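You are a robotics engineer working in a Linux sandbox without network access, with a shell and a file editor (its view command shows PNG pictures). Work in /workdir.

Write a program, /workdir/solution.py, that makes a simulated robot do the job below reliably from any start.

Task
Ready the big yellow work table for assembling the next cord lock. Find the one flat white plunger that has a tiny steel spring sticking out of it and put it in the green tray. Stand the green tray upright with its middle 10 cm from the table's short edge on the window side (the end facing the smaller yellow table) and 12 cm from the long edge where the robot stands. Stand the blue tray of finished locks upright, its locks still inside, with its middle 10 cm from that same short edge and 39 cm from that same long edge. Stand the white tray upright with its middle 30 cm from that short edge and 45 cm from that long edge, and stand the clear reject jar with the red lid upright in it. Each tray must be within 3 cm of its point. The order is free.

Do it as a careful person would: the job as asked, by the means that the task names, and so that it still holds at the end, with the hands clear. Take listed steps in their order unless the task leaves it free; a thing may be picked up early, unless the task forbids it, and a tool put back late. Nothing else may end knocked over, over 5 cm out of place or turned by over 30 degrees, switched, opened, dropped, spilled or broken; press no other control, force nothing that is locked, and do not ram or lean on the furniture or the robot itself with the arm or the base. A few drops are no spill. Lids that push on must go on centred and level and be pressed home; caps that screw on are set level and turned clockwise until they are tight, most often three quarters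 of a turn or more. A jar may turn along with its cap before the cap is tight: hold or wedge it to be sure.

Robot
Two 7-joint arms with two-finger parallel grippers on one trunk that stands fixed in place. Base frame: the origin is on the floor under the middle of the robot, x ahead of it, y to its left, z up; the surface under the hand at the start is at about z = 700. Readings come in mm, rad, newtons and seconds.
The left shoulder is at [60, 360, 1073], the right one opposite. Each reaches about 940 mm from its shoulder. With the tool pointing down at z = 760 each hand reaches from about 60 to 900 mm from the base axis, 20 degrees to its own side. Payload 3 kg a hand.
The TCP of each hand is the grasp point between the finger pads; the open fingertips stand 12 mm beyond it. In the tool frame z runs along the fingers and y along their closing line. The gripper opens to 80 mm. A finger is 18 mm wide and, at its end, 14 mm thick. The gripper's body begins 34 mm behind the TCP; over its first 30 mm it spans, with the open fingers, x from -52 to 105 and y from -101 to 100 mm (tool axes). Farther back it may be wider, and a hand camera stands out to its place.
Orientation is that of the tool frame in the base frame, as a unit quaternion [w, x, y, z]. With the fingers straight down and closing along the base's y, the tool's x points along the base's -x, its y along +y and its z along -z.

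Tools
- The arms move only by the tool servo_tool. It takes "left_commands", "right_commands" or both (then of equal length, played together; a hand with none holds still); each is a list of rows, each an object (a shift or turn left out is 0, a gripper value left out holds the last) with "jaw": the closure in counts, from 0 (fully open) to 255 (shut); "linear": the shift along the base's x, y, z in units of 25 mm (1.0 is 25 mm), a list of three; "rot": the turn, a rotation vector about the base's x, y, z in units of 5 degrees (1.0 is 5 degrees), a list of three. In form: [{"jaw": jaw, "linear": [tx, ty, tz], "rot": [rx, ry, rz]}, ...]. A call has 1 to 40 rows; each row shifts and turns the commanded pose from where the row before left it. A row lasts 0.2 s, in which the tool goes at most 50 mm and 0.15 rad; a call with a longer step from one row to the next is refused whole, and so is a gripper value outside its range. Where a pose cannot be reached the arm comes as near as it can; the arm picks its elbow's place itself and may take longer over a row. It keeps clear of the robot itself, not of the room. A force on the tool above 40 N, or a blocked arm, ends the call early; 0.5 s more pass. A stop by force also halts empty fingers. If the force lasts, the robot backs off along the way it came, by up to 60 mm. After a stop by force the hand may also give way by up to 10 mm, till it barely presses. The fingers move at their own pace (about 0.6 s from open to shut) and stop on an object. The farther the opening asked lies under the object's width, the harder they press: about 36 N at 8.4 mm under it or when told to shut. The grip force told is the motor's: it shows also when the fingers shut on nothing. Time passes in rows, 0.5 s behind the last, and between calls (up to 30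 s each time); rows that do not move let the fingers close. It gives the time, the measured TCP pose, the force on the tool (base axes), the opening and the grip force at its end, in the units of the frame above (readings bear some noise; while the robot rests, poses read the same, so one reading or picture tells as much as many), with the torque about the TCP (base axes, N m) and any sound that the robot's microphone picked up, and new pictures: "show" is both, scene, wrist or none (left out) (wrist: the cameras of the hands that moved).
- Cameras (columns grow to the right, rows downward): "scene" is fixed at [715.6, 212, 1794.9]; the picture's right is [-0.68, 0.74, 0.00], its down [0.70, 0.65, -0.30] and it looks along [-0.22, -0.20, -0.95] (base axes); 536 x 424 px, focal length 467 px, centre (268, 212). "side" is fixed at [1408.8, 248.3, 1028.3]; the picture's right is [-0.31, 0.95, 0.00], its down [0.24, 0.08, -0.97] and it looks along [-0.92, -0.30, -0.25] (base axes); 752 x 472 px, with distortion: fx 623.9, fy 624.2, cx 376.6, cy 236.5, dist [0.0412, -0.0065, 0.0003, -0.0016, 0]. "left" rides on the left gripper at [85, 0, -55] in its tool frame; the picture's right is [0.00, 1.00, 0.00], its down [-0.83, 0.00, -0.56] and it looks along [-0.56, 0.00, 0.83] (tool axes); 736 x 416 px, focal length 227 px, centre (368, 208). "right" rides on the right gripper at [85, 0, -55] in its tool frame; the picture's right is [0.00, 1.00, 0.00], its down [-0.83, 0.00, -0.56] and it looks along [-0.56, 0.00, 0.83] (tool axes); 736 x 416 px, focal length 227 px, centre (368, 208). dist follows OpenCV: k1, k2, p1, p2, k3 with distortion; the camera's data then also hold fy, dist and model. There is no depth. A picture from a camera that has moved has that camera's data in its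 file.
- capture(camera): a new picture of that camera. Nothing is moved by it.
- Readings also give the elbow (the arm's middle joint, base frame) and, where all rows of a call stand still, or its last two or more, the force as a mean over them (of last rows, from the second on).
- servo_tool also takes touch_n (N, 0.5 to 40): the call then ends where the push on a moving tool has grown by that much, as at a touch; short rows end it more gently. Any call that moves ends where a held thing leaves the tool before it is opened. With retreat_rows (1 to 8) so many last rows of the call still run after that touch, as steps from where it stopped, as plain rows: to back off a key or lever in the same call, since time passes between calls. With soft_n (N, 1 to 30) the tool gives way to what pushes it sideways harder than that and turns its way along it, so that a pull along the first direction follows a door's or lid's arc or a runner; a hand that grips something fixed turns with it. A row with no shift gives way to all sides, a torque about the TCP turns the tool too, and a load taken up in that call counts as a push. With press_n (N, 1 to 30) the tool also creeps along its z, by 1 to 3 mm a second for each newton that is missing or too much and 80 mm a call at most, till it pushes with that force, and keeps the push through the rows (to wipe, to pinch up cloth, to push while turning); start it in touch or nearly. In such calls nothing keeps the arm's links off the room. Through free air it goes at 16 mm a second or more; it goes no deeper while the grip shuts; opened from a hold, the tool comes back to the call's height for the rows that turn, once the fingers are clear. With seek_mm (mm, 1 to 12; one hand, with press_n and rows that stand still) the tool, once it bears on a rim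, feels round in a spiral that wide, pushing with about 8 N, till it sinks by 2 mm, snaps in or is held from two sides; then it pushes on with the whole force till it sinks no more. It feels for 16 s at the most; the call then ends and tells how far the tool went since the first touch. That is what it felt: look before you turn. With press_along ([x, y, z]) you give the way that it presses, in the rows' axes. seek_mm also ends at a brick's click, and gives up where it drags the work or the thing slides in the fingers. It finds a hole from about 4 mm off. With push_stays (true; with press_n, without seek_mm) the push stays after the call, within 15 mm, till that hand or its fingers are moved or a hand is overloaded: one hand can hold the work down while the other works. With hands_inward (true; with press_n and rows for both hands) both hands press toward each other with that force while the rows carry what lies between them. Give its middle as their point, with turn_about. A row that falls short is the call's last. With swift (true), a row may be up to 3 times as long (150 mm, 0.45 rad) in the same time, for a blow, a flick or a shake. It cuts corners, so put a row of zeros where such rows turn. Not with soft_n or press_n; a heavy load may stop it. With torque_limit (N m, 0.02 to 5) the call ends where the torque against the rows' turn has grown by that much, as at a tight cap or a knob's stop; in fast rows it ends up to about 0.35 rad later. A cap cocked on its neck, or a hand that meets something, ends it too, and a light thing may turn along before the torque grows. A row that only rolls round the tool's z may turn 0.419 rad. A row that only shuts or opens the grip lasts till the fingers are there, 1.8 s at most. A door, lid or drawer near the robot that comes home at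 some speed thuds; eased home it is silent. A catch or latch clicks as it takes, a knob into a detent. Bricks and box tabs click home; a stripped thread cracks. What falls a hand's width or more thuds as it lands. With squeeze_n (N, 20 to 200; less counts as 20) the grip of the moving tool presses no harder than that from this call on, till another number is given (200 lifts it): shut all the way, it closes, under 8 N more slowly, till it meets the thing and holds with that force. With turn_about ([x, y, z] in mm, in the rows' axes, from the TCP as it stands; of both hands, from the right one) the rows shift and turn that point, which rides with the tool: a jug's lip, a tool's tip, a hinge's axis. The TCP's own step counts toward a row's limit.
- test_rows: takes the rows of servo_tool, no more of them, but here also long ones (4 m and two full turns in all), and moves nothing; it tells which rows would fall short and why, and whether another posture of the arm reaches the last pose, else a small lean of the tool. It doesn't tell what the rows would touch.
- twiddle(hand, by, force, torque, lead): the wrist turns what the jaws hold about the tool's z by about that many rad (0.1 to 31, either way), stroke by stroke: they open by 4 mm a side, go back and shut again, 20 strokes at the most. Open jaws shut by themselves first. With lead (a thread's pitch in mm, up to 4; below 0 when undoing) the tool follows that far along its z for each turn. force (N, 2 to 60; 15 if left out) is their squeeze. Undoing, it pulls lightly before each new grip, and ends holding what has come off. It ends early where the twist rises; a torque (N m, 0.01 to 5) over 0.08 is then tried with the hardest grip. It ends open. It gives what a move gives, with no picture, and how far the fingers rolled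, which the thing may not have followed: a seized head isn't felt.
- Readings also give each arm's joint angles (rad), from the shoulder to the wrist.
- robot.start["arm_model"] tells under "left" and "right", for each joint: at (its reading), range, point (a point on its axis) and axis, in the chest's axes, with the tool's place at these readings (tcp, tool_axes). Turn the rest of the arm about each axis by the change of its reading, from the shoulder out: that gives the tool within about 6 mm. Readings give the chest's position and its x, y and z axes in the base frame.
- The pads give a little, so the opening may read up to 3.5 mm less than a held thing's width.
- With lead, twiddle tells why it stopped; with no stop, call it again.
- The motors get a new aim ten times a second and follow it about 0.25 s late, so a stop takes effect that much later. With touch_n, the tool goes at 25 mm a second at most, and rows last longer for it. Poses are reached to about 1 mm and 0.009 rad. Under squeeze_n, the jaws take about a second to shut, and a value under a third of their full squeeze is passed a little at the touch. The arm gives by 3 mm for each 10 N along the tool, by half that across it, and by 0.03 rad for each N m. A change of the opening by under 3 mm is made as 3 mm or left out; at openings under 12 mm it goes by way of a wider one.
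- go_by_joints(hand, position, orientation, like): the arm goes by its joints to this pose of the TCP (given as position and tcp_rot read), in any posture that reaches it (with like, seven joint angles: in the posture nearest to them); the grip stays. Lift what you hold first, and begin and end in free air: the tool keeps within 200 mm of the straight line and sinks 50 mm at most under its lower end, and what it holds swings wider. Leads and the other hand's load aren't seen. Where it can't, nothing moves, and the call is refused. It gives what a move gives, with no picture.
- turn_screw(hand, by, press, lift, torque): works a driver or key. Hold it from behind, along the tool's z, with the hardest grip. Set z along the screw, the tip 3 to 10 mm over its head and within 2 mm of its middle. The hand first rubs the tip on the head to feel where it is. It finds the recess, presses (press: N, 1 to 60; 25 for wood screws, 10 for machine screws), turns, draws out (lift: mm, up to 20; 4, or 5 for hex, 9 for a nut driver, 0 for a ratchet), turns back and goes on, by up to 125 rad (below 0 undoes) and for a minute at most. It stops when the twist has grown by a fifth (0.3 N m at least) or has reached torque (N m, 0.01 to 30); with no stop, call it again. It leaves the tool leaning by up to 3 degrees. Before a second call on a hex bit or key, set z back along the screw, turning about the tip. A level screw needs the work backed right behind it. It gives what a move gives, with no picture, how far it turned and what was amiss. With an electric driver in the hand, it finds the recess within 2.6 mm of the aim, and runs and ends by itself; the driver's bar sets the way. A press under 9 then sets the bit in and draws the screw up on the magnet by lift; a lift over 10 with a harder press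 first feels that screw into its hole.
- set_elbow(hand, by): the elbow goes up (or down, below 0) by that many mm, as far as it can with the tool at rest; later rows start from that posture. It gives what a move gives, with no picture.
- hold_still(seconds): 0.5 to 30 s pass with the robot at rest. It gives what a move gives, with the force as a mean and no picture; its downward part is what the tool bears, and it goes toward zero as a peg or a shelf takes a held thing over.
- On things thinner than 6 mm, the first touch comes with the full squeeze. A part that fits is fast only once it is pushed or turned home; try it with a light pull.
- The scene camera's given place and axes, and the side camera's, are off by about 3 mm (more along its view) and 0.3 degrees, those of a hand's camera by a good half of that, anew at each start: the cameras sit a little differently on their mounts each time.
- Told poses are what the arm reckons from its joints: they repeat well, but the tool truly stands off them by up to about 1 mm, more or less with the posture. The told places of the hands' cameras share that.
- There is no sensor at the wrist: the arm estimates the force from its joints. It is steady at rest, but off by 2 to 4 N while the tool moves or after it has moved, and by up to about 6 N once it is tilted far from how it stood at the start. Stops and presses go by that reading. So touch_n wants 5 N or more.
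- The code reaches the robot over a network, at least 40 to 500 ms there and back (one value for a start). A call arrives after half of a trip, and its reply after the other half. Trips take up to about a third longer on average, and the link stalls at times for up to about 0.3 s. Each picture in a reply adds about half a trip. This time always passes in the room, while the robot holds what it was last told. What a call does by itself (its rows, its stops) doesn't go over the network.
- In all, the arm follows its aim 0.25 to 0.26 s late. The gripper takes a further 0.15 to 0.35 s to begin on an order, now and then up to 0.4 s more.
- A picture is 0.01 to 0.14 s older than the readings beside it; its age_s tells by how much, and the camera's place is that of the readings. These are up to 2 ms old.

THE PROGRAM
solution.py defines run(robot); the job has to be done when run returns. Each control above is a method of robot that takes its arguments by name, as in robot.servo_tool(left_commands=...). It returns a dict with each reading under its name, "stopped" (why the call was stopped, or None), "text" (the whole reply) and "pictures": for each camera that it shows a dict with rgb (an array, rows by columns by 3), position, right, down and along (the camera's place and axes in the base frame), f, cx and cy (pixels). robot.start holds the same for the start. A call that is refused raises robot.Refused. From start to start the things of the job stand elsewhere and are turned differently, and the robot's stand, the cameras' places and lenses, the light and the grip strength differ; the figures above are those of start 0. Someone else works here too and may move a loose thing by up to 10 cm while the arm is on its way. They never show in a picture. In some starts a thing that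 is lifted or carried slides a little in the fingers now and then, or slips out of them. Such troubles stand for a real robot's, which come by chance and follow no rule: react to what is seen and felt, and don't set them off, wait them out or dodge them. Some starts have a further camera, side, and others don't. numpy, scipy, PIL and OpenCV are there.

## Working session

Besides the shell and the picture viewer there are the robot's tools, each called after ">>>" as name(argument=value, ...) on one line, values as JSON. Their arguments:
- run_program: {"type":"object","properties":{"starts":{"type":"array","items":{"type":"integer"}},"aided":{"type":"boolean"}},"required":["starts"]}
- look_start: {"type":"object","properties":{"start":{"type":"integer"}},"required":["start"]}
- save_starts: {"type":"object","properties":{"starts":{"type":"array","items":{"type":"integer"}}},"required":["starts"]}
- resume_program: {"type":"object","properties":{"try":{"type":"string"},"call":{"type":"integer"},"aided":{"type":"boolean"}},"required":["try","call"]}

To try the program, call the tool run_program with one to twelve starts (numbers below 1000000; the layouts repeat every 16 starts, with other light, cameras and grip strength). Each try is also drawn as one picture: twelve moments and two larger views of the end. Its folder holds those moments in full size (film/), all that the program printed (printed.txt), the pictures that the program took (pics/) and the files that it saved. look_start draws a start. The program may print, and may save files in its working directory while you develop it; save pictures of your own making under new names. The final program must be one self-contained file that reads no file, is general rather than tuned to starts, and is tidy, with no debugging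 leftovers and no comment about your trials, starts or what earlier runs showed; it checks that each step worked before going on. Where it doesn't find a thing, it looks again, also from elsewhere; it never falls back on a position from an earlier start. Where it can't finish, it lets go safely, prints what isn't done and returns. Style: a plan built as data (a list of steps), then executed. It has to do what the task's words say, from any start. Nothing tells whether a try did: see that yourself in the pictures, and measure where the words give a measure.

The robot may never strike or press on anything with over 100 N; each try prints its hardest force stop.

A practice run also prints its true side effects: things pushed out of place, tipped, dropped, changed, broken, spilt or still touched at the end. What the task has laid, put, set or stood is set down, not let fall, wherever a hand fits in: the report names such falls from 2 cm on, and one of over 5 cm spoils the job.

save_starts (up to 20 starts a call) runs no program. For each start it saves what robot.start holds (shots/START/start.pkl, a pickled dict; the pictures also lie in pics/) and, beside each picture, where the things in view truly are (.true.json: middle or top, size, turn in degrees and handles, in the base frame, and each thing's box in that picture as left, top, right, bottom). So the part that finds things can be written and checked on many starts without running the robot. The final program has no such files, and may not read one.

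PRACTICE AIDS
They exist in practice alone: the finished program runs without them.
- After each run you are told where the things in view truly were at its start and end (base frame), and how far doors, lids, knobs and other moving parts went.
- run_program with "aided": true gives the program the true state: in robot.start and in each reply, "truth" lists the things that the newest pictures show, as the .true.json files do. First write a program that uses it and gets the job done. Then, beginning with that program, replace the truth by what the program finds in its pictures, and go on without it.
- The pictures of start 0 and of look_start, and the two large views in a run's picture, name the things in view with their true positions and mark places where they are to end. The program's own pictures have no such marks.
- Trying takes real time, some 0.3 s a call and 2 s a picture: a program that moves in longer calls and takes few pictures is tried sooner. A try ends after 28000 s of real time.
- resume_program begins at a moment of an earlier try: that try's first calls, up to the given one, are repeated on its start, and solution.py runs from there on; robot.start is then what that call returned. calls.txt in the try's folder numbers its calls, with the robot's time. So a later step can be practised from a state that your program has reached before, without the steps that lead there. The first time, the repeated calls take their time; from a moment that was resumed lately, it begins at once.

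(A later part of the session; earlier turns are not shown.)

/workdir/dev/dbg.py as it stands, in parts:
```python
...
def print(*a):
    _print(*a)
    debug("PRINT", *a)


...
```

View /workdir/runs/034_start200028/film.png

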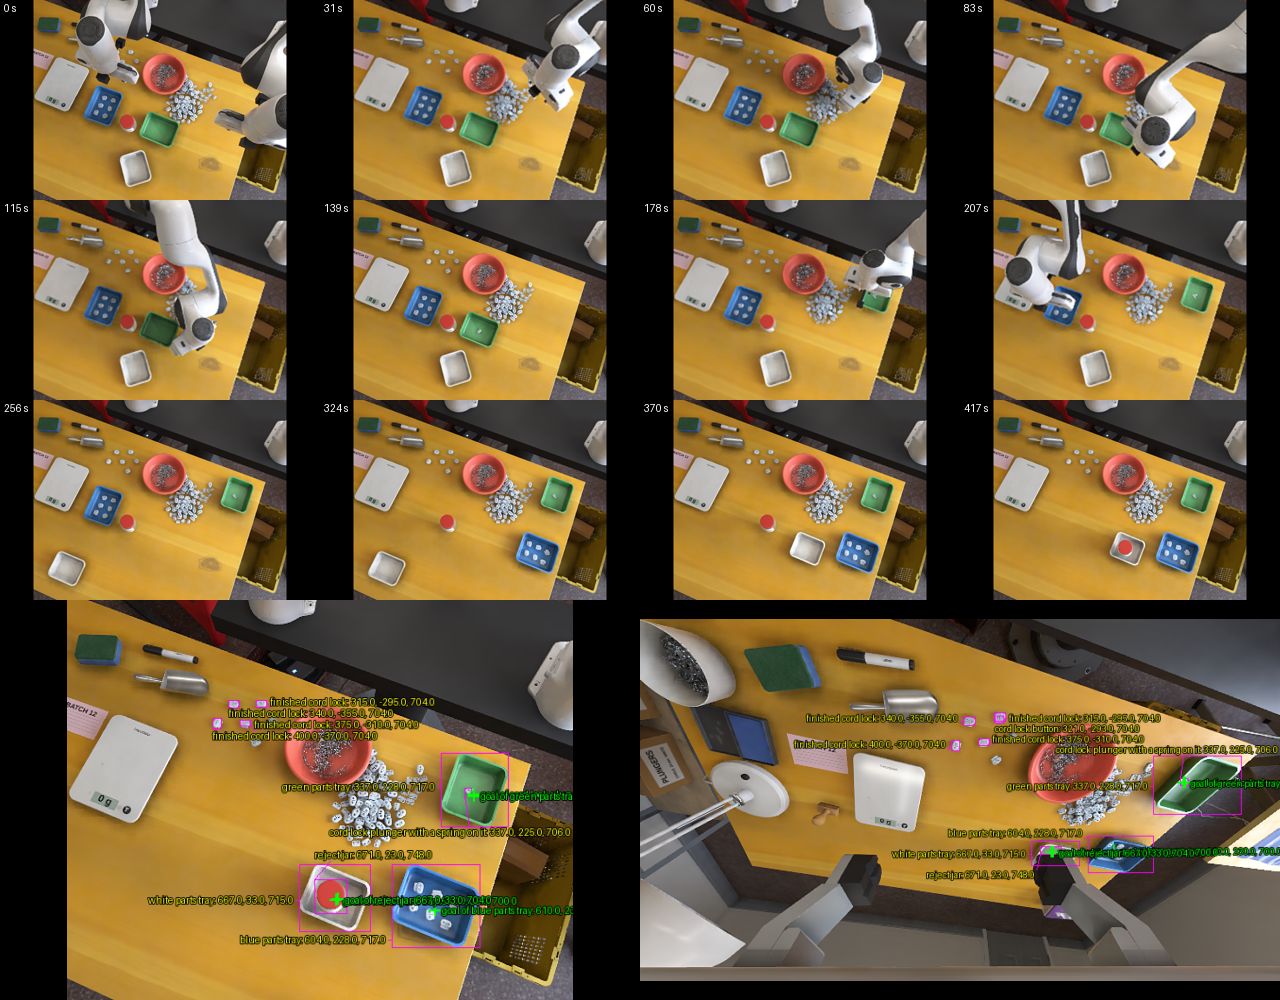

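>>> run_program(starts=[200024,200023,200025,200026,200027,200029,200030,200031])

```text
start 200024: the program ran to its end; ended at 315 s after 190 calls; force stops 0; side effects: none; picture: runs/035_start200024/film.png
truly, at the start (base frame, mm): cord lock plunger with a spring on it middle [939.0, -284.0, 702.0], turned -165.0 degrees; pass tray top [561.0, -315.0, 704.0], turned 90.0 degrees; green parts tray middle [561.0, -315.0, 717.0], turned 90.0 degrees; assembly spot top [890.0, -350.0, 700.0], turned 90.0 degrees; blue parts tray middle [692.0, 142.0, 717.0], turned -7.0 degrees; yellow work table top [550.0, -130.0, 700.0], turned 90.0 degrees; white parts tray middle [303.0, -202.0, 715.0], turned 15.0 degrees; reject jar middle [503.0, 173.0, 744.0], turned 102.0 degrees; reject tray top [303.0, -202.0, 704.0], turned 15.0 degrees; jar lid middle [503.0, 173.0, 784.0], turned 102.0 degrees; tissue pack middle [290.0, -400.0, 737.0]; finished cord lock middle [651.0, 130.0, 708.0], turned -82.0 degrees; finished cord lock middle [689.0, 123.0, 708.0], turned -81.0 degrees; cord lock button middle [652.0, 171.0, 708.0], slid to -0.0 (shut 0.0, open 3.0); finished cord lock middle [658.0, 171.0, 708.0], turned 92.0 degrees; finished cord lock middle [725.0, 114.0, 708.0], turned 174.0 degrees
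truly, at the end (base frame, mm): cord lock plunger with a spring on it middle [866.0, -436.0, 706.0], turned -90.0 degrees; pass tray top [867.0, -434.0, 704.0], turned 90.0 degrees; green parts tray middle [867.0, -434.0, 717.0], turned 90.0 degrees; assembly spot top [890.0, -350.0, 700.0], turned 90.0 degrees; blue parts tray middle [592.0, -431.0, 717.0], turned 0.0 degrees; yellow work table top [550.0, -130.0, 700.0], turned 90.0 degrees; white parts tray middle [531.0, -230.0, 715.0], turned 0.0 degrees; reject jar middle [543.0, -225.0, 748.0], turned 105.0 degrees; reject tray top [531.0, -230.0, 704.0], turned 0.0 degrees; tissue pack middle [290.0, -400.0, 737.0]; jar lid middle [543.0, -225.0, 788.0], turned 105.0 degrees; rubber stamp middle [530.0, 470.0, 734.0], turned -95.0 degrees; desk lamp middle [575.0, 566.0, 928.0], turned 20.0 degrees; kitchen scale tare button middle [534.0, 255.0, 719.0], slid to -0.0 (shut 0.0, open 2.0)
truly, parts that move: cord lock button slides from 0 (shut) to 3 (open) mm: -0 at the start, -0 to -0 on the way, -0 at the end; kitchen scale tare button slides from 0 (shut) to 2 (open) mm: -0 at the start, -0 to -0 on the way, -0 at the end
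The robot stands at the table's back; the trays' points are measured from its front edge.
The table is ready.

start 200023: the program ran to its end; ended at 335 s after 199 calls; force stops 0; side effects: none; picture: runs/035_start200023/film.png
truly, at the start (base frame, mm): cord lock plunger with a spring on it middle [244.0, 15.0, 702.0], turned -50.0 degrees; pass tray top [735.0, 258.0, 704.0], turned -90.0 degrees; green parts tray middle [735.0, 258.0, 717.0], turned -90.0 degrees; assembly spot top [310.0, 150.0, 700.0], turned -90.0 degrees; blue parts tray middle [514.0, -277.0, 717.0], turned -178.0 degrees; yellow work table top [650.0, -70.0, 700.0], turned -90.0 degrees; white parts tray middle [671.0, -112.0, 715.0], turned 144.0 degrees; reject jar middle [723.0, -304.0, 744.0], turned 146.0 degrees; reject tray top [671.0, -112.0, 704.0], turned 144.0 degrees; cord lock housing middle [505.0, 85.0, 704.0], turned 75.0 degrees; cord lock housing middle [490.0, 90.0, 704.0], turned 72.0 degrees; cord lock housing middle [465.0, 104.0, 704.0], turned -40.0 degrees; jar lid middle [723.0, -304.0, 784.0], turned 146.0 degrees; cord lock plunger middle [524.0, 74.0, 702.0], turned 4.0 degrees; cord lock housing middle [488.0, 68.0, 711.0], turned 71.0 degrees; cord lock housing middle [442.0, 100.0, 704.0], turned 149.0 degrees
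truly, at the end (base frame, mm): cord lock plunger with a spring on it middle [342.0, 224.0, 706.0], turned -164.0 degrees; pass tray top [342.0, 223.0, 704.0], turned -179.0 degrees; green parts tray middle [342.0, 223.0, 717.0], turned -179.0 degrees; assembly spot top [310.0, 150.0, 700.0], turned -90.0 degrees; blue parts tray middle [607.0, 227.0, 717.0], turned -180.0 degrees; yellow work table top [650.0, -70.0, 700.0], turned -90.0 degrees; white parts tray middle [671.0, 26.0, 715.0], turned -180.0 degrees; reject jar middle [672.0, 28.0, 748.0], turned 160.0 degrees; reject tray top [671.0, 26.0, 704.0], turned -180.0 degrees; finished cord lock middle [340.0, -355.0, 704.0], turned -90.0 degrees; cord lock button middle [346.0, -355.0, 704.0], slid to -0.0 (shut 0.0, open 3.0); finished cord lock middle [400.0, -370.0, 704.0], turned -6.0 degrees; finished cord lock middle [375.0, -310.0, 704.0], turned -72.0 degrees; finished cord lock middle [315.0, -295.0, 704.0], turned -74.0 degrees; cord lock button middle [321.0, -293.0, 704.0], slid to -0.0 (shut 0.0, open 3.0); cord lock button middle [381.0, -308.0, 704.0], slid to -0.0 (shut 0.0, open 3.0)
truly, parts that move: cord lock button slides from 0 (shut) to 3 (open) mm: -0 at the start, -0 to -0 on the way, -0 at the end; kitchen scale tare button slides from 0 (shut) to 2 (open) mm: -0 at the start, -0 to -0 on the way, -0 at the end
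The table is ready.

start 200025: the program ran to its end; ended at 345 s after 198 calls; force stops 0; side effects: none; picture: runs/035_start200025/film.png
truly, at the start (base frame, mm): cord lock plunger with a spring on it middle [298.0, 43.0, 702.0], turned -12.0 degrees; pass tray top [624.0, 257.0, 704.0], turned -90.0 degrees; green parts tray middle [624.0, 257.0, 717.0], turned -90.0 degrees; assembly spot top [310.0, 150.0, 700.0], turned -90.0 degrees; blue parts tray middle [564.0, -303.0, 717.0], turned -5.0 degrees; yellow work table top [650.0, -70.0, 700.0], turned -90.0 degrees; white parts tray middle [815.0, -137.0, 715.0], turned -64.0 degrees; reject jar middle [617.0, -156.0, 744.0], turned 169.0 degrees; reject tray top [815.0, -137.0, 704.0], turned -64.0 degrees; jar lid middle [617.0, -156.0, 784.0], turned 169.0 degrees; cord lock housing middle [505.0, 85.0, 704.0], turned 75.0 degrees; cord lock housing middle [490.0, 90.0, 704.0], turned 72.0 degrees; cord lock housing middle [465.0, 104.0, 704.0], turned -40.0 degrees; cord lock housing middle [488.0, 68.0, 711.0], turned 71.0 degrees; cord lock plunger middle [524.0, 74.0, 702.0], turned 4.0 degrees; cord lock housing middle [442.0, 100.0, 704.0], turned 149.0 degrees
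truly, at the end (base frame, mm): cord lock plunger with a spring on it middle [339.0, 232.0, 706.0], turned 89.0 degrees; pass tray top [341.0, 231.0, 704.0], turned -90.0 degrees; green parts tray middle [341.0, 231.0, 717.0], turned -90.0 degrees; assembly spot top [310.0, 150.0, 700.0], turned -90.0 degrees; blue parts tray middle [612.0, 232.0, 717.0], turned 90.0 degrees; yellow work table top [650.0, -70.0, 700.0], turned -90.0 degrees; white parts tray middle [672.0, 35.0, 715.0], turned 0.0 degrees; reject jar middle [674.0, 34.0, 748.0], turned 136.0 degrees; reject tray top [672.0, 35.0, 704.0], turned 0.0 degrees; finished cord lock middle [340.0, -355.0, 704.0], turned -90.0 degrees; cord lock button middle [346.0, -355.0, 704.0], slid to -0.0 (shut 0.0, open 3.0); finished cord lock middle [400.0, -370.0, 704.0], turned -6.0 degrees; cord lock button middle [401.0, -364.0, 704.0], slid to -0.0 (shut 0.0, open 3.0); finished cord lock middle [375.0, -310.0, 704.0], turned -72.0 degrees; finished cord lock middle [315.0, -295.0, 704.0], turned -74.0 degrees; cord lock button middle [321.0, -293.0, 704.0], slid to -0.0 (shut 0.0, open 3.0)
truly, parts that move: cord lock button slides from 0 (shut) to 3 (open) mm: -0 at the start, -0 to -0 on the way, -0 at the end; kitchen scale tare button slides from 0 (shut) to 2 (open) mm: -0 at the start, -0 to -0 on the way, -0 at the end
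plunger: it slipped out of the fingers
The table is ready.

start 200026: the program ran to its end; ended at 261 s after 160 calls; force stops 0; side effects: none; picture: runs/035_start200026/film.png
truly, at the start (base frame, mm): cord lock plunger with a spring on it middle [233.0, 92.0, 702.0], turned -148.0 degrees; pass tray top [657.0, -38.0, 704.0], turned -90.0 degrees; green parts tray middle [657.0, -38.0, 717.0], turned -90.0 degrees; assembly spot top [310.0, 150.0, 700.0], turned -90.0 degrees; blue parts tray middle [501.0, -320.0, 717.0], turned -179.0 degrees; yellow work table top [650.0, -70.0, 700.0], turned -90.0 degrees; white parts tray middle [842.0, -334.0, 715.0], turned -104.0 degrees; reject jar middle [685.0, -364.0, 744.0], turned -128.0 degrees; reject tray top [842.0, -334.0, 704.0], turned -104.0 degrees; jar lid middle [685.0, -364.0, 784.0], turned -128.0 degrees; cord lock button middle [545.0, -343.0, 708.0], slid to -0.0 (shut 0.0, open 3.0); finished cord lock middle [538.0, -344.0, 708.0], turned -81.0 degrees; cord lock button middle [502.0, -349.0, 708.0], slid to -0.0 (shut 0.0, open 3.0); finished cord lock middle [500.0, -343.0, 708.0], turned -164.0 degrees; cord lock button middle [533.0, -304.0, 708.0], slid to -0.0 (shut 0.0, open 3.0); finished cord lock middle [539.0, -302.0, 708.0], turned 106.0 degrees
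truly, at the end (base frame, mm): cord lock plunger with a spring on it middle [339.0, 228.0, 706.0], turned -180.0 degrees; pass tray top [338.0, 229.0, 704.0], turned -90.0 degrees; green parts tray middle [338.0, 229.0, 717.0], turned -90.0 degrees; assembly spot top [310.0, 150.0, 700.0], turned -90.0 degrees; blue parts tray middle [607.0, 230.0, 717.0], turned 180.0 degrees; yellow work table top [650.0, -70.0, 700.0], turned -90.0 degrees; white parts tray middle [668.0, 30.0, 715.0], turned -90.0 degrees; reject jar middle [669.0, 28.0, 748.0], turned -113.0 degrees; reject tray top [668.0, 30.0, 704.0], turned -90.0 degrees; finished cord lock middle [340.0, -355.0, 704.0], turned -90.0 degrees; cord lock button middle [346.0, -355.0, 704.0], slid to -0.0 (shut 0.0, open 3.0); finished cord lock middle [400.0, -370.0, 704.0], turned -6.0 degrees; finished cord lock middle [375.0, -310.0, 704.0], turned -72.0 degrees; finished cord lock middle [315.0, -295.0, 704.0], turned -74.0 degrees; cord lock button middle [321.0, -293.0, 704.0], slid to -0.0 (shut 0.0, open 3.0); parts scoop middle [350.0, -510.0, 716.0], turned -75.0 degrees
truly, parts that move: cord lock button slides from 0 (shut) to 3 (open) mm: -0 at the start, -0 to -0 on the way, -0 at the end; kitchen scale tare button slides from 0 (shut) to 2 (open) mm: -0 at the start, -0 to -0 on the way, -0 at the end
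The table is ready.

start 200027: the program ran to its end; ended at 254 s after 154 calls; force stops 0; side effects: none; picture: runs/035_start200027/film.png
truly, at the start (base frame, mm): cord lock plunger with a spring on it middle [303.0, 107.0, 702.0], turned -26.0 degrees; pass tray top [680.0, 140.0, 704.0], turned -90.0 degrees; green parts tray middle [680.0, 140.0, 717.0], turned -90.0 degrees; assembly spot top [360.0, 200.0, 700.0], turned -90.0 degrees; blue parts tray middle [645.0, -114.0, 717.0], turned 126.0 degrees; yellow work table top [700.0, -20.0, 700.0], turned -90.0 degrees; white parts tray middle [870.0, -138.0, 715.0], turned 69.0 degrees; reject jar middle [760.0, -272.0, 744.0], turned 142.0 degrees; reject tray top [870.0, -138.0, 704.0], turned 69.0 degrees; finished cord lock middle [460.0, -215.0, 704.0], turned 145.0 degrees; cord lock button middle [456.0, -220.0, 704.0], slid to -0.0 (shut 0.0, open 3.0); cord lock housing middle [515.0, 154.0, 704.0], turned -40.0 degrees; cord lock housing middle [540.0, 140.0, 704.0], turned 72.0 degrees; cord lock housing middle [555.0, 135.0, 704.0], turned 75.0 degrees; cord lock housing middle [492.0, 150.0, 704.0], turned 149.0 degrees; cord lock button middle [431.0, -258.0, 704.0], slid to -0.0 (shut 0.0, open 3.0)
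truly, at the end (base frame, mm): cord lock plunger with a spring on it middle [391.0, 283.0, 706.0], turned 46.0 degrees; pass tray top [390.0, 283.0, 704.0], turned -90.0 degrees; green parts tray middle [390.0, 283.0, 717.0], turned -90.0 degrees; assembly spot top [360.0, 200.0, 700.0], turned -90.0 degrees; blue parts tray middle [659.0, 283.0, 717.0], turned 90.0 degrees; yellow work table top [700.0, -20.0, 700.0], turned -90.0 degrees; white parts tray middle [719.0, 85.0, 715.0], turned 90.0 degrees; reject jar middle [719.0, 84.0, 748.0], turned 138.0 degrees; reject tray top [719.0, 85.0, 704.0], turned 90.0 degrees; parts scoop middle [400.0, -460.0, 716.0], turned -75.0 degrees; finished cord lock middle [390.0, -305.0, 704.0], turned -90.0 degrees; cord lock button middle [396.0, -305.0, 704.0], slid to -0.0 (shut 0.0, open 3.0); marker pen middle [330.0, -500.0, 709.0], turned -82.0 degrees; finished cord lock middle [450.0, -320.0, 704.0], turned -6.0 degrees; cord lock button middle [451.0, -314.0, 704.0], slid to -0.0 (shut 0.0, open 3.0); finished cord lock middle [365.0, -245.0, 704.0], turned -74.0 degrees
truly, parts that move: cord lock button slides from 0 (shut) to 3 (open) mm: -0 at the start, -0 to -0 on the way, -0 at the end; kitchen scale tare button slides from 0 (shut) to 2 (open) mm: -0 at the start, -0 to -0 on the way, -0 at the end
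The table is ready.

start 200029: the program ran to its end; ended at 316 s after 175 calls; force stops 0; side effects: none; picture: runs/035_start200029/film.png
truly, at the start (base frame, mm): cord lock plunger with a spring on it middle [294.0, 67.0, 702.0], turned 113.0 degrees; pass tray top [651.0, 254.0, 704.0], turned -90.0 degrees; green parts tray middle [651.0, 254.0, 717.0], turned -90.0 degrees; assembly spot top [310.0, 150.0, 700.0], turned -90.0 degrees; blue parts tray middle [538.0, -284.0, 717.0], turned 7.0 degrees; yellow work table top [650.0, -70.0, 700.0], turned -90.0 degrees; white parts tray middle [734.0, -38.0, 715.0], turned 113.0 degrees; reject jar middle [722.0, -365.0, 744.0], turned 76.0 degrees; reject tray top [734.0, -38.0, 704.0], turned 113.0 degrees; finished cord lock middle [574.0, -260.0, 708.0], turned 142.0 degrees; cord lock button middle [534.0, -256.0, 708.0], slid to -0.0 (shut 0.0, open 3.0); cord lock button middle [570.0, -265.0, 708.0], slid to -0.0 (shut 0.0, open 3.0); finished cord lock middle [536.0, -262.0, 708.0], turned 23.0 degrees; finished cord lock middle [498.0, -265.0, 708.0], turned 106.0 degrees; cord lock button middle [492.0, -266.0, 708.0], slid to -0.0 (shut 0.0, open 3.0); finished cord lock middle [577.0, -302.0, 708.0], turned -171.0 degrees
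truly, at the end (base frame, mm): cord lock plunger with a spring on it middle [340.0, 233.0, 706.0], turned 90.0 degrees; pass tray top [341.0, 234.0, 704.0], turned -89.0 degrees; green parts tray middle [341.0, 234.0, 717.0], turned -89.0 degrees; assembly spot top [310.0, 150.0, 700.0], turned -90.0 degrees; blue parts tray middle [610.0, 231.0, 717.0], turned 90.0 degrees; yellow work table top [650.0, -70.0, 700.0], turned -90.0 degrees; white parts tray middle [670.0, 32.0, 715.0], turned 90.0 degrees; reject jar middle [675.0, 24.0, 748.0], turned 90.0 degrees; reject tray top [670.0, 32.0, 704.0], turned 90.0 degrees; finished cord lock middle [340.0, -355.0, 704.0], turned -90.0 degrees; cord lock button middle [346.0, -355.0, 704.0], slid to -0.0 (shut 0.0, open 3.0); finished cord lock middle [400.0, -370.0, 704.0], turned -6.0 degrees; finished cord lock middle [375.0, -310.0, 704.0], turned -72.0 degrees; finished cord lock middle [315.0, -295.0, 704.0], turned -74.0 degrees; parts scoop middle [350.0, -510.0, 716.0], turned -75.0 degrees; finished cord lock middle [350.0, -250.0, 704.0], turned 57.0 degrees
truly, parts that move: cord lock button slides from 0 (shut) to 3 (open) mm: -0 at the start, -0 to -0 on the way, -0 at the end; kitchen scale tare button slides from 0 (shut) to 2 (open) mm: -0 at the start, -0 to -0 on the way, -0 at the end
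The table is ready.

start 200030: the program ran to its end; ended at 322 s after 174 calls; force stops 0; side effects: none; picture: runs/035_start200030/film.png
truly, at the start (base frame, mm): cord lock plunger with a spring on it middle [308.0, 87.0, 702.0], turned 35.0 degrees; pass tray top [713.0, 218.0, 704.0], turned -90.0 degrees; green parts tray middle [713.0, 218.0, 717.0], turned -90.0 degrees; assembly spot top [310.0, 200.0, 700.0], turned -90.0 degrees; blue parts tray middle [520.0, -271.0, 717.0], turned 173.0 degrees; yellow work table top [650.0, -20.0, 700.0], turned -90.0 degrees; white parts tray middle [699.0, -111.0, 715.0], turned -4.0 degrees; reject jar middle [705.0, -251.0, 744.0], turned 166.0 degrees; reject tray top [699.0, -111.0, 704.0], turned -4.0 degrees; cord lock button middle [487.0, -237.0, 708.0], slid to -0.0 (shut 0.0, open 3.0); coil spring middle [412.0, -92.0, 705.0], turned -70.0 degrees; finished cord lock middle [487.0, -243.0, 708.0], turned -5.0 degrees; coil spring middle [404.0, -91.0, 705.0], turned -70.0 degrees; coil spring middle [402.0, -99.0, 705.0], turned -47.0 degrees; coil spring middle [420.0, -58.0, 705.0], turned 3.0 degrees; finished cord lock middle [523.0, -251.0, 708.0], turned 100.0 degrees
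truly, at the end (base frame, mm): cord lock plunger with a spring on it middle [340.0, 280.0, 706.0], turned 165.0 degrees; pass tray top [337.0, 278.0, 704.0], turned 0.0 degrees; green parts tray middle [337.0, 278.0, 717.0], turned 0.0 degrees; assembly spot top [310.0, 200.0, 700.0], turned -90.0 degrees; blue parts tray middle [607.0, 280.0, 717.0], turned 180.0 degrees; yellow work table top [650.0, -20.0, 700.0], turned -90.0 degrees; white parts tray middle [671.0, 77.0, 715.0], turned 90.0 degrees; reject jar middle [675.0, 77.0, 748.0], turned -167.0 degrees; reject tray top [671.0, 77.0, 704.0], turned 90.0 degrees; parts scoop middle [350.0, -460.0, 716.0], turned -75.0 degrees; finished cord lock middle [340.0, -305.0, 704.0], turned -90.0 degrees; finished cord lock middle [400.0, -320.0, 704.0], turned -6.0 degrees; marker pen middle [280.0, -500.0, 709.0], turned -82.0 degrees; finished cord lock middle [375.0, -260.0, 704.0], turned -72.0 degrees; finished cord lock middle [315.0, -245.0, 704.0], turned -74.0 degrees; finished cord lock middle [350.0, -200.0, 704.0], turned 57.0 degrees
truly, parts that move: cord lock button slides from 0 (shut) to 3 (open) mm: -0 at the start, -0 to -0 on the way, -0 at the end; kitchen scale tare button slides from 0 (shut) to 2 (open) mm: -0 at the start, -0 to -0 on the way, -0 at the end
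The table is ready.

start 200031: the program ran to its end; ended at 280 s after 162 calls; force stops 0; side effects: none; picture: runs/035_start200031/film.png
truly, at the start (base frame, mm): cord lock plunger with a spring on it middle [249.0, 207.0, 702.0], turned 47.0 degrees; pass tray top [694.0, 277.0, 704.0], turned -90.0 degrees; green parts tray middle [694.0, 277.0, 717.0], turned -90.0 degrees; assembly spot top [310.0, 200.0, 700.0], turned -90.0 degrees; blue parts tray middle [602.0, -286.0, 717.0], turned 178.0 degrees; yellow work table top [650.0, -20.0, 700.0], turned -90.0 degrees; white parts tray middle [892.0, -138.0, 715.0], turned -117.0 degrees; reject jar middle [612.0, -75.0, 744.0], turned -159.0 degrees; reject tray top [892.0, -138.0, 704.0], turned -117.0 degrees; jar lid middle [612.0, -75.0, 784.0], turned -159.0 degrees; finished cord lock middle [603.0, -266.0, 708.0], turned 105.0 degrees; cord lock button middle [566.0, -255.0, 708.0], slid to -0.0 (shut 0.0, open 3.0); cord lock button middle [597.0, -268.0, 708.0], slid to -0.0 (shut 0.0, open 3.0); finished cord lock middle [641.0, -270.0, 708.0], turned 104.0 degrees; cord lock button middle [635.0, -272.0, 708.0], slid to -0.0 (shut 0.0, open 3.0); finished cord lock middle [566.0, -261.0, 708.0], turned -1.0 degrees
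truly, at the end (base frame, mm): cord lock plunger with a spring on it middle [343.0, 282.0, 706.0], turned 150.0 degrees; pass tray top [343.0, 282.0, 704.0], turned 0.0 degrees; green parts tray middle [343.0, 282.0, 717.0], turned 0.0 degrees; assembly spot top [310.0, 200.0, 700.0], turned -90.0 degrees; blue parts tray middle [610.0, 283.0, 717.0], turned -90.0 degrees; yellow work table top [650.0, -20.0, 700.0], turned -90.0 degrees; white parts tray middle [668.0, 82.0, 715.0], turned -152.0 degrees; reject jar middle [669.0, 80.0, 748.0], turned -159.0 degrees; reject tray top [668.0, 82.0, 704.0], turned -152.0 degrees; parts scoop middle [350.0, -460.0, 716.0], turned -75.0 degrees; finished cord lock middle [340.0, -305.0, 704.0], turned -90.0 degrees; finished cord lock middle [400.0, -320.0, 704.0], turned -6.0 degrees; marker pen middle [280.0, -500.0, 709.0], turned -82.0 degrees; finished cord lock middle [375.0, -260.0, 704.0], turned -72.0 degrees; finished cord lock middle [315.0, -245.0, 704.0], turned -74.0 degrees; finished cord lock middle [350.0, -200.0, 704.0], turned 57.0 degrees
truly, parts that move: cord lock button slides from 0 (shut) to 3 (open) mm: -0 at the start, -0 to -0 on the way, -0 at the end; kitchen scale tare button slides from 0 (shut) to 2 (open) mm: -0 at the start, -0 to -0 on the way, -0 at the end
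The table is ready.
```

```bash
cd /workdir; cd dev; cat mont.py; python3 - <<'E'
import glob, cv2, numpy as np
dirs=sorted(glob.glob('../runs/034_*')+glob.glob('../runs/035_*'))
for part in (0,1):
    ims=[]
    for d in dirs[part*8:part*8+8]:
        f=sorted(glob.glob(d+'/film/*.png'))[-1]
        im=cv2.imread(f); 
        im=cv2.resize(im,(480,int(480*im.shape[0]/im.shape[1])),interpolation=cv2.INTER_AREA)
        cv2.putText(im,d[-6:],(5,20),0,0.7,(255,255,255),2); ims.append(im)
    cv2.imwrite(f'm{part}.png',np.vstack([np.hstack(ims[:4]),np.hstack(ims[4:])]))
E
for d in ../runs/034_* ../runs/035_*; do cmp $d/solution.py ../solution.py; done; grep -il "fell\|thud" ../runs/03[45]_*/calls.txt ../runs/03[45]_*/printed.txt; head -5 ../runs/035_start200025/calls.txt | cut -c1-250
```

```text
import cv2,numpy as np,sys
def mont(fs,cols,scale=1.0,out='/workdir/dev/v.png'):
    a=[]
    for f in fs:
        im=cv2.imread(f) if isinstance(f,str) else f
        c=np.zeros((416,736,3),np.uint8); s=min(416/im.shape[0],736/im.shape[1]); im=cv2.resize(im,None,fx=s,fy=s,interpolation=cv2.INTER_AREA if s<1 else cv2.INTER_CUBIC)
        c[:im.shape[0],:im.shape[1]]=im[:416,:736]
        if isinstance(f,str): cv2.putText(c,f.split('/')[-1],(5,20),0,0.7,(255,255,255),2)
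        a.append(cv2.resize(c,None,fx=scale,fy=scale,interpolation=cv2.INTER_AREA))
    while len(a)%cols:a.append(a[0]*0)
    cv2.imwrite(out,np.vstack([np.hstack(a[i:i+cols]) for i in range(0,len(a),cols)]))
if __name__=='__main__': mont(sys.argv[3:],int(sys.argv[1]),float(sys.argv[2]))
1 2.5 s go_by_joints
2 3.6 s servo_tool
3 6.2 s go_by_joints
4 7.2 s servo_tool
5 7.4 s capture
```

View /workdir/dev/m0.png

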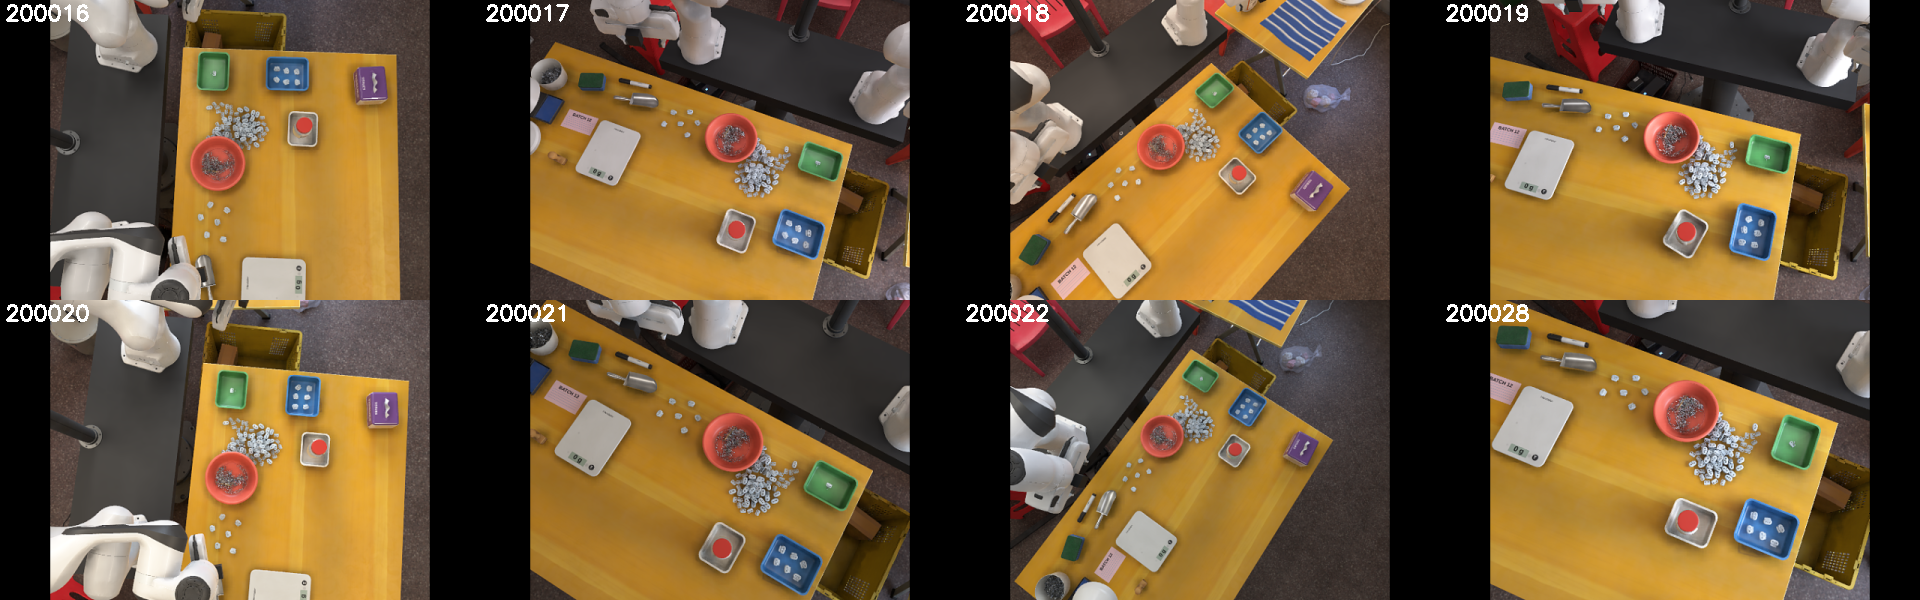

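View /workdir/dev/m1.png

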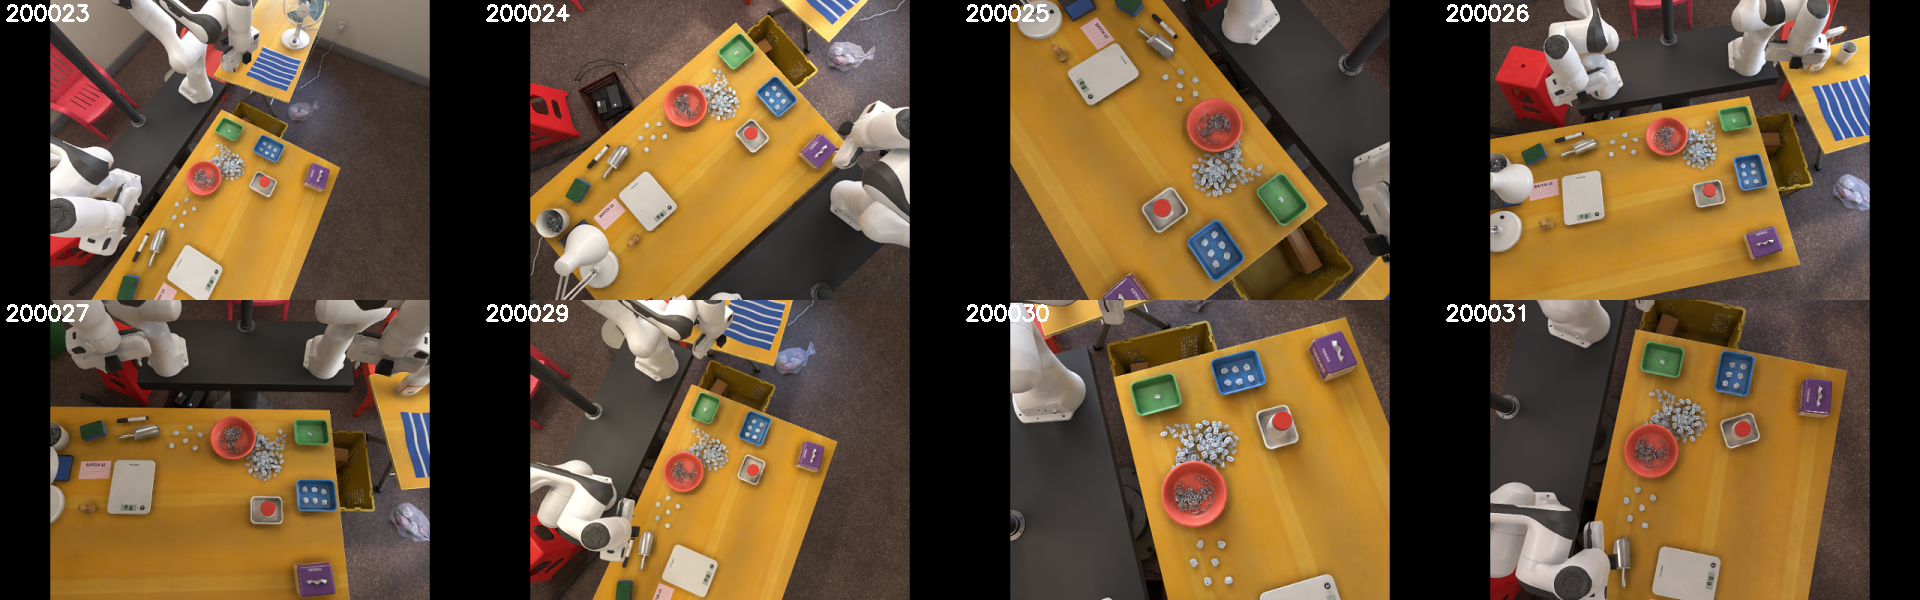

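View /workdir/runs/035_start200024/film.png

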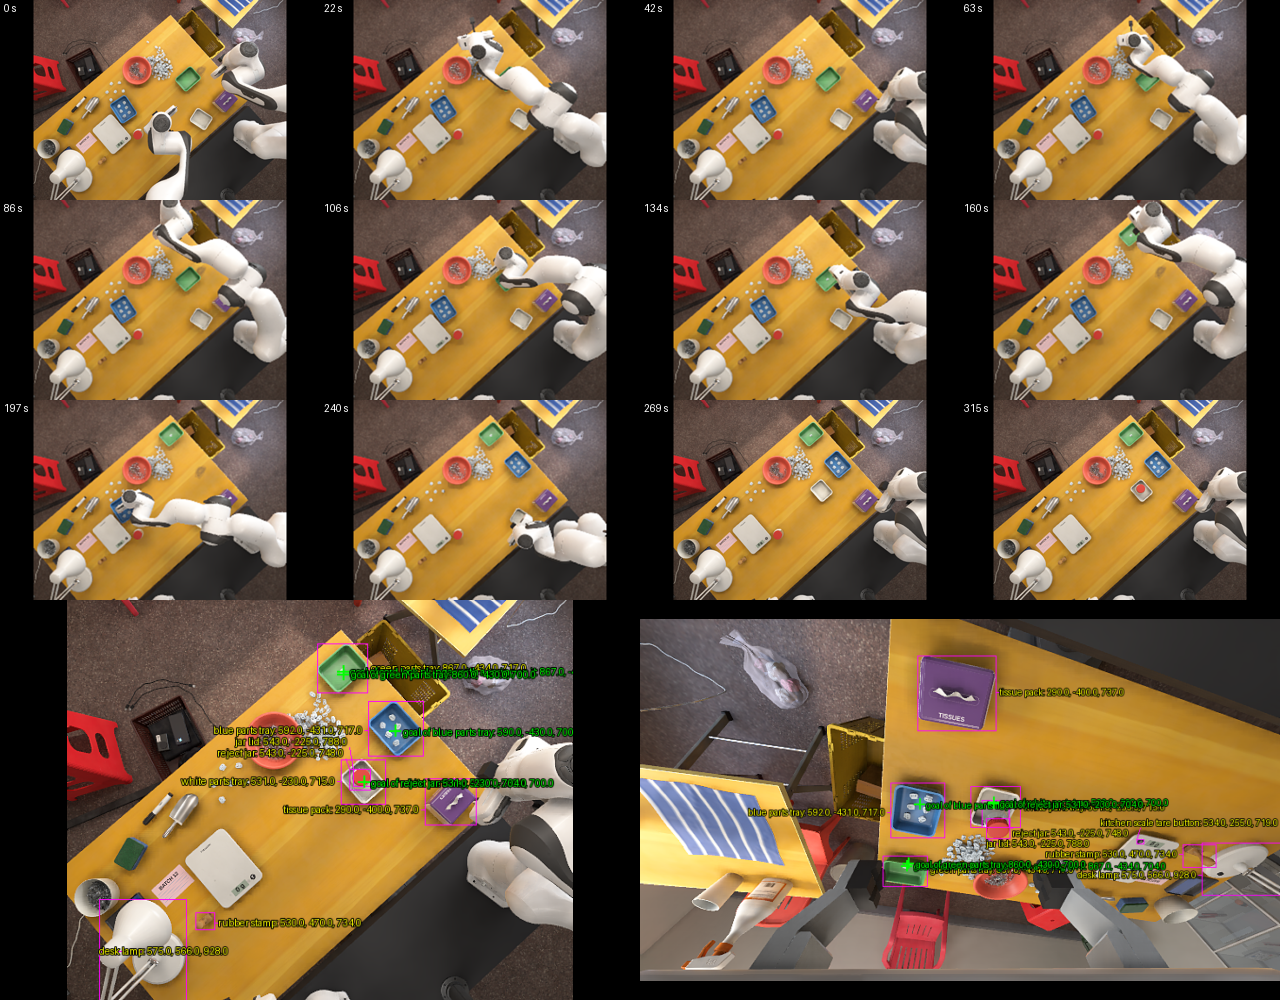

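```bash
cd /workdir; cmp solution.py dev/good_v7_final.py && echo same; python3 -m py_compile solution.py && echo compiles; grep -n -i "debug\|truth\|open(\|pickle\|trial\|layout\|earlier run\|start [0-9]" solution.py; grep -n "#" solution.py | cut -c1-150 | head -70; python3 - <<'E'
import numpy as np
G={'std':[(340,230),(610,230),(670,30)],'a':[(340,280),(610,280),(670,80)],'b':[(440,230),(710,230),(770,30)],'c':[(390,280),(660,280),(720,80)],'m':[(860,-430),(590,-430),(530,-230)]}
R={28:('std',(337,228),(604,228),(667,33)),16:('a',(339,285),(610,285),(670,83)),17:('std',(338,230),(610,228),(675,29)),18:('std',(339,234),(609,236),(669,37)),19:('b',(438,231),(706,231),(769,30)),20:('std',(340,229),(610,230),(670,30)),21:('std',(339,230),(609,231),(670,30)),22:('std',(345,232),(609,231),(672,28)),24:('m',(867,-434),(592,-431),(531,-230)),23:('std',(342,223),(607,227),(671,26)),25:('std',(341,231),(612,232),(672,35)),26:('std',(338,229),(607,230),(668,30)),27:('c',(390,283),(659,283),(719,85)),29:('std',(341,234),(610,231),(670,32)),30:('a',(337,278),(607,280),(671,77)),31:('a',(343,282),(610,283),(668,82))}
print({k:round(float(np.linalg.norm(np.array(v[1:])-G[v[0]],axis=1).max()),1) for k,v in R.items()})
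E
rm -rf __pycache__
```

```text
same
compiles
19:# ---------------------------------------------------------------------------- the job
21:# Steps as (action, thing, aim). A tray's aim is its distance from the table's short edge on the
22:# window side and from its front long edge.
31:# Top outline (length, width, corner radius), height and colour of what is recognised by its top.
41:TRAY_LIP = 3.0       # the lip stands out beyond the wall
42:TRAY_DRAFT = 10.0    # the walls lean outward
43:JAR_BULGE = 5.0      # the body stands out beyond the lid
62:# ---------------------------------------------------------------------------- geometry
141:# ---------------------------------------------------------------------------- pictures
266:        # The window end is the short edge that has the smaller yellow table beyond it.
270:        # The front edge is the worker's: seen from there the window end lies to the left.
314:            # Where the outer wall faces the camera, the colour's edge is not the top's.
390:    # Blue beyond the table's own share of it marks white plastic and steel, in light or shade.
435:# ---------------------------------------------------------------------------- the arms' reach
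436:# A hand's pose is [x, y, z, yaw, lean x, lean y]. The camera faces along the yaw and the fingers
437:# close across it; the lean is the way and the angle by which they point off straight down.
439:YAW_MIDDLE = {"left": -45.0, "right": 45.0}   # middle of the last joint's range, from the arm's bearing
442:FREE_Z = TABLE_Z + 190.0                      # above this a hand clears all that it passes
527:# ---------------------------------------------------------------------------- grasps and routes
530:HEIGHT_OF = {"small parts": 25.0, "red": 45.0, "purple": 105.0}   # of what is not part of the job
534:# How far back the hand stops for a last look, and how far a thing's middle keeps from the table's edge.
537:CLEARANCE = {"plunger": 8.0, "jar": 17.0}   # over what a thing is carried across; the jar may slide a little
538:EASY_REACH = {"plunger": 765.0, "green tray": 820.0, "blue tray": 820.0, "white tray": 820.0}   # from a shoulder
540:# A hold says how the hand stands to the thing's middle, with offset and lean in the hand's heading.
543:# A route has the hand's poses, at which of them the thing could be set down, and the space it sweeps.
545:# A goal is reached within `slack` of `xy`, best with the hand's yaw at `yaw` plus whole `period`s.
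650:    LOWEST = 12.0     # a thing is carried this high over bare table
651:    DETOUR = 2500.0   # what stopping short of the goal is worth, in mm of free way
652:    TOKEN = 17.0      # setting a thing aside is worth as much as lifting over this height
804:    fixed = np.where(fixed > HEIGHT_OF["small parts"], fixed, 0.75 * fixed)   # the palm may pass close over these
835:# ---------------------------------------------------------------------------- moving
959:# ---------------------------------------------------------------------------- doing the job
963:EMPTY_WIDTH = 0.9      # shut fingers that read less than this hold nothing
964:EASE_OFF = 2.5         # fingers that open while they push down would drag a light thing along
965:CLOSE_ENOUGH = 18.0    # for a tray to count as standing at its point
966:SPRING_SCORE = 0.17    # from here on a plunger counts as having a spring
967:WORTH_A_DETOUR = 400   # a way round is taken if it costs no more than this, in mm of free way
986:    # ------------------------------------------------------------------ looking
1100:    # ------------------------------------------------------------------ reckoning
1174:    # ------------------------------------------------------------------ handling
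1361:    # ------------------------------------------------------------------ the steps
{28: 6.3, 16: 5.1, 17: 5.1, 18: 7.1, 19: 4.1, 20: 1.0, 21: 1.4, 22: 5.4, 24: 8.1, 23: 7.3, 25: 5.4, 26: 3.0, 27: 5.1, 29: 4.1, 30: 3.6, 31: 3.6}
```

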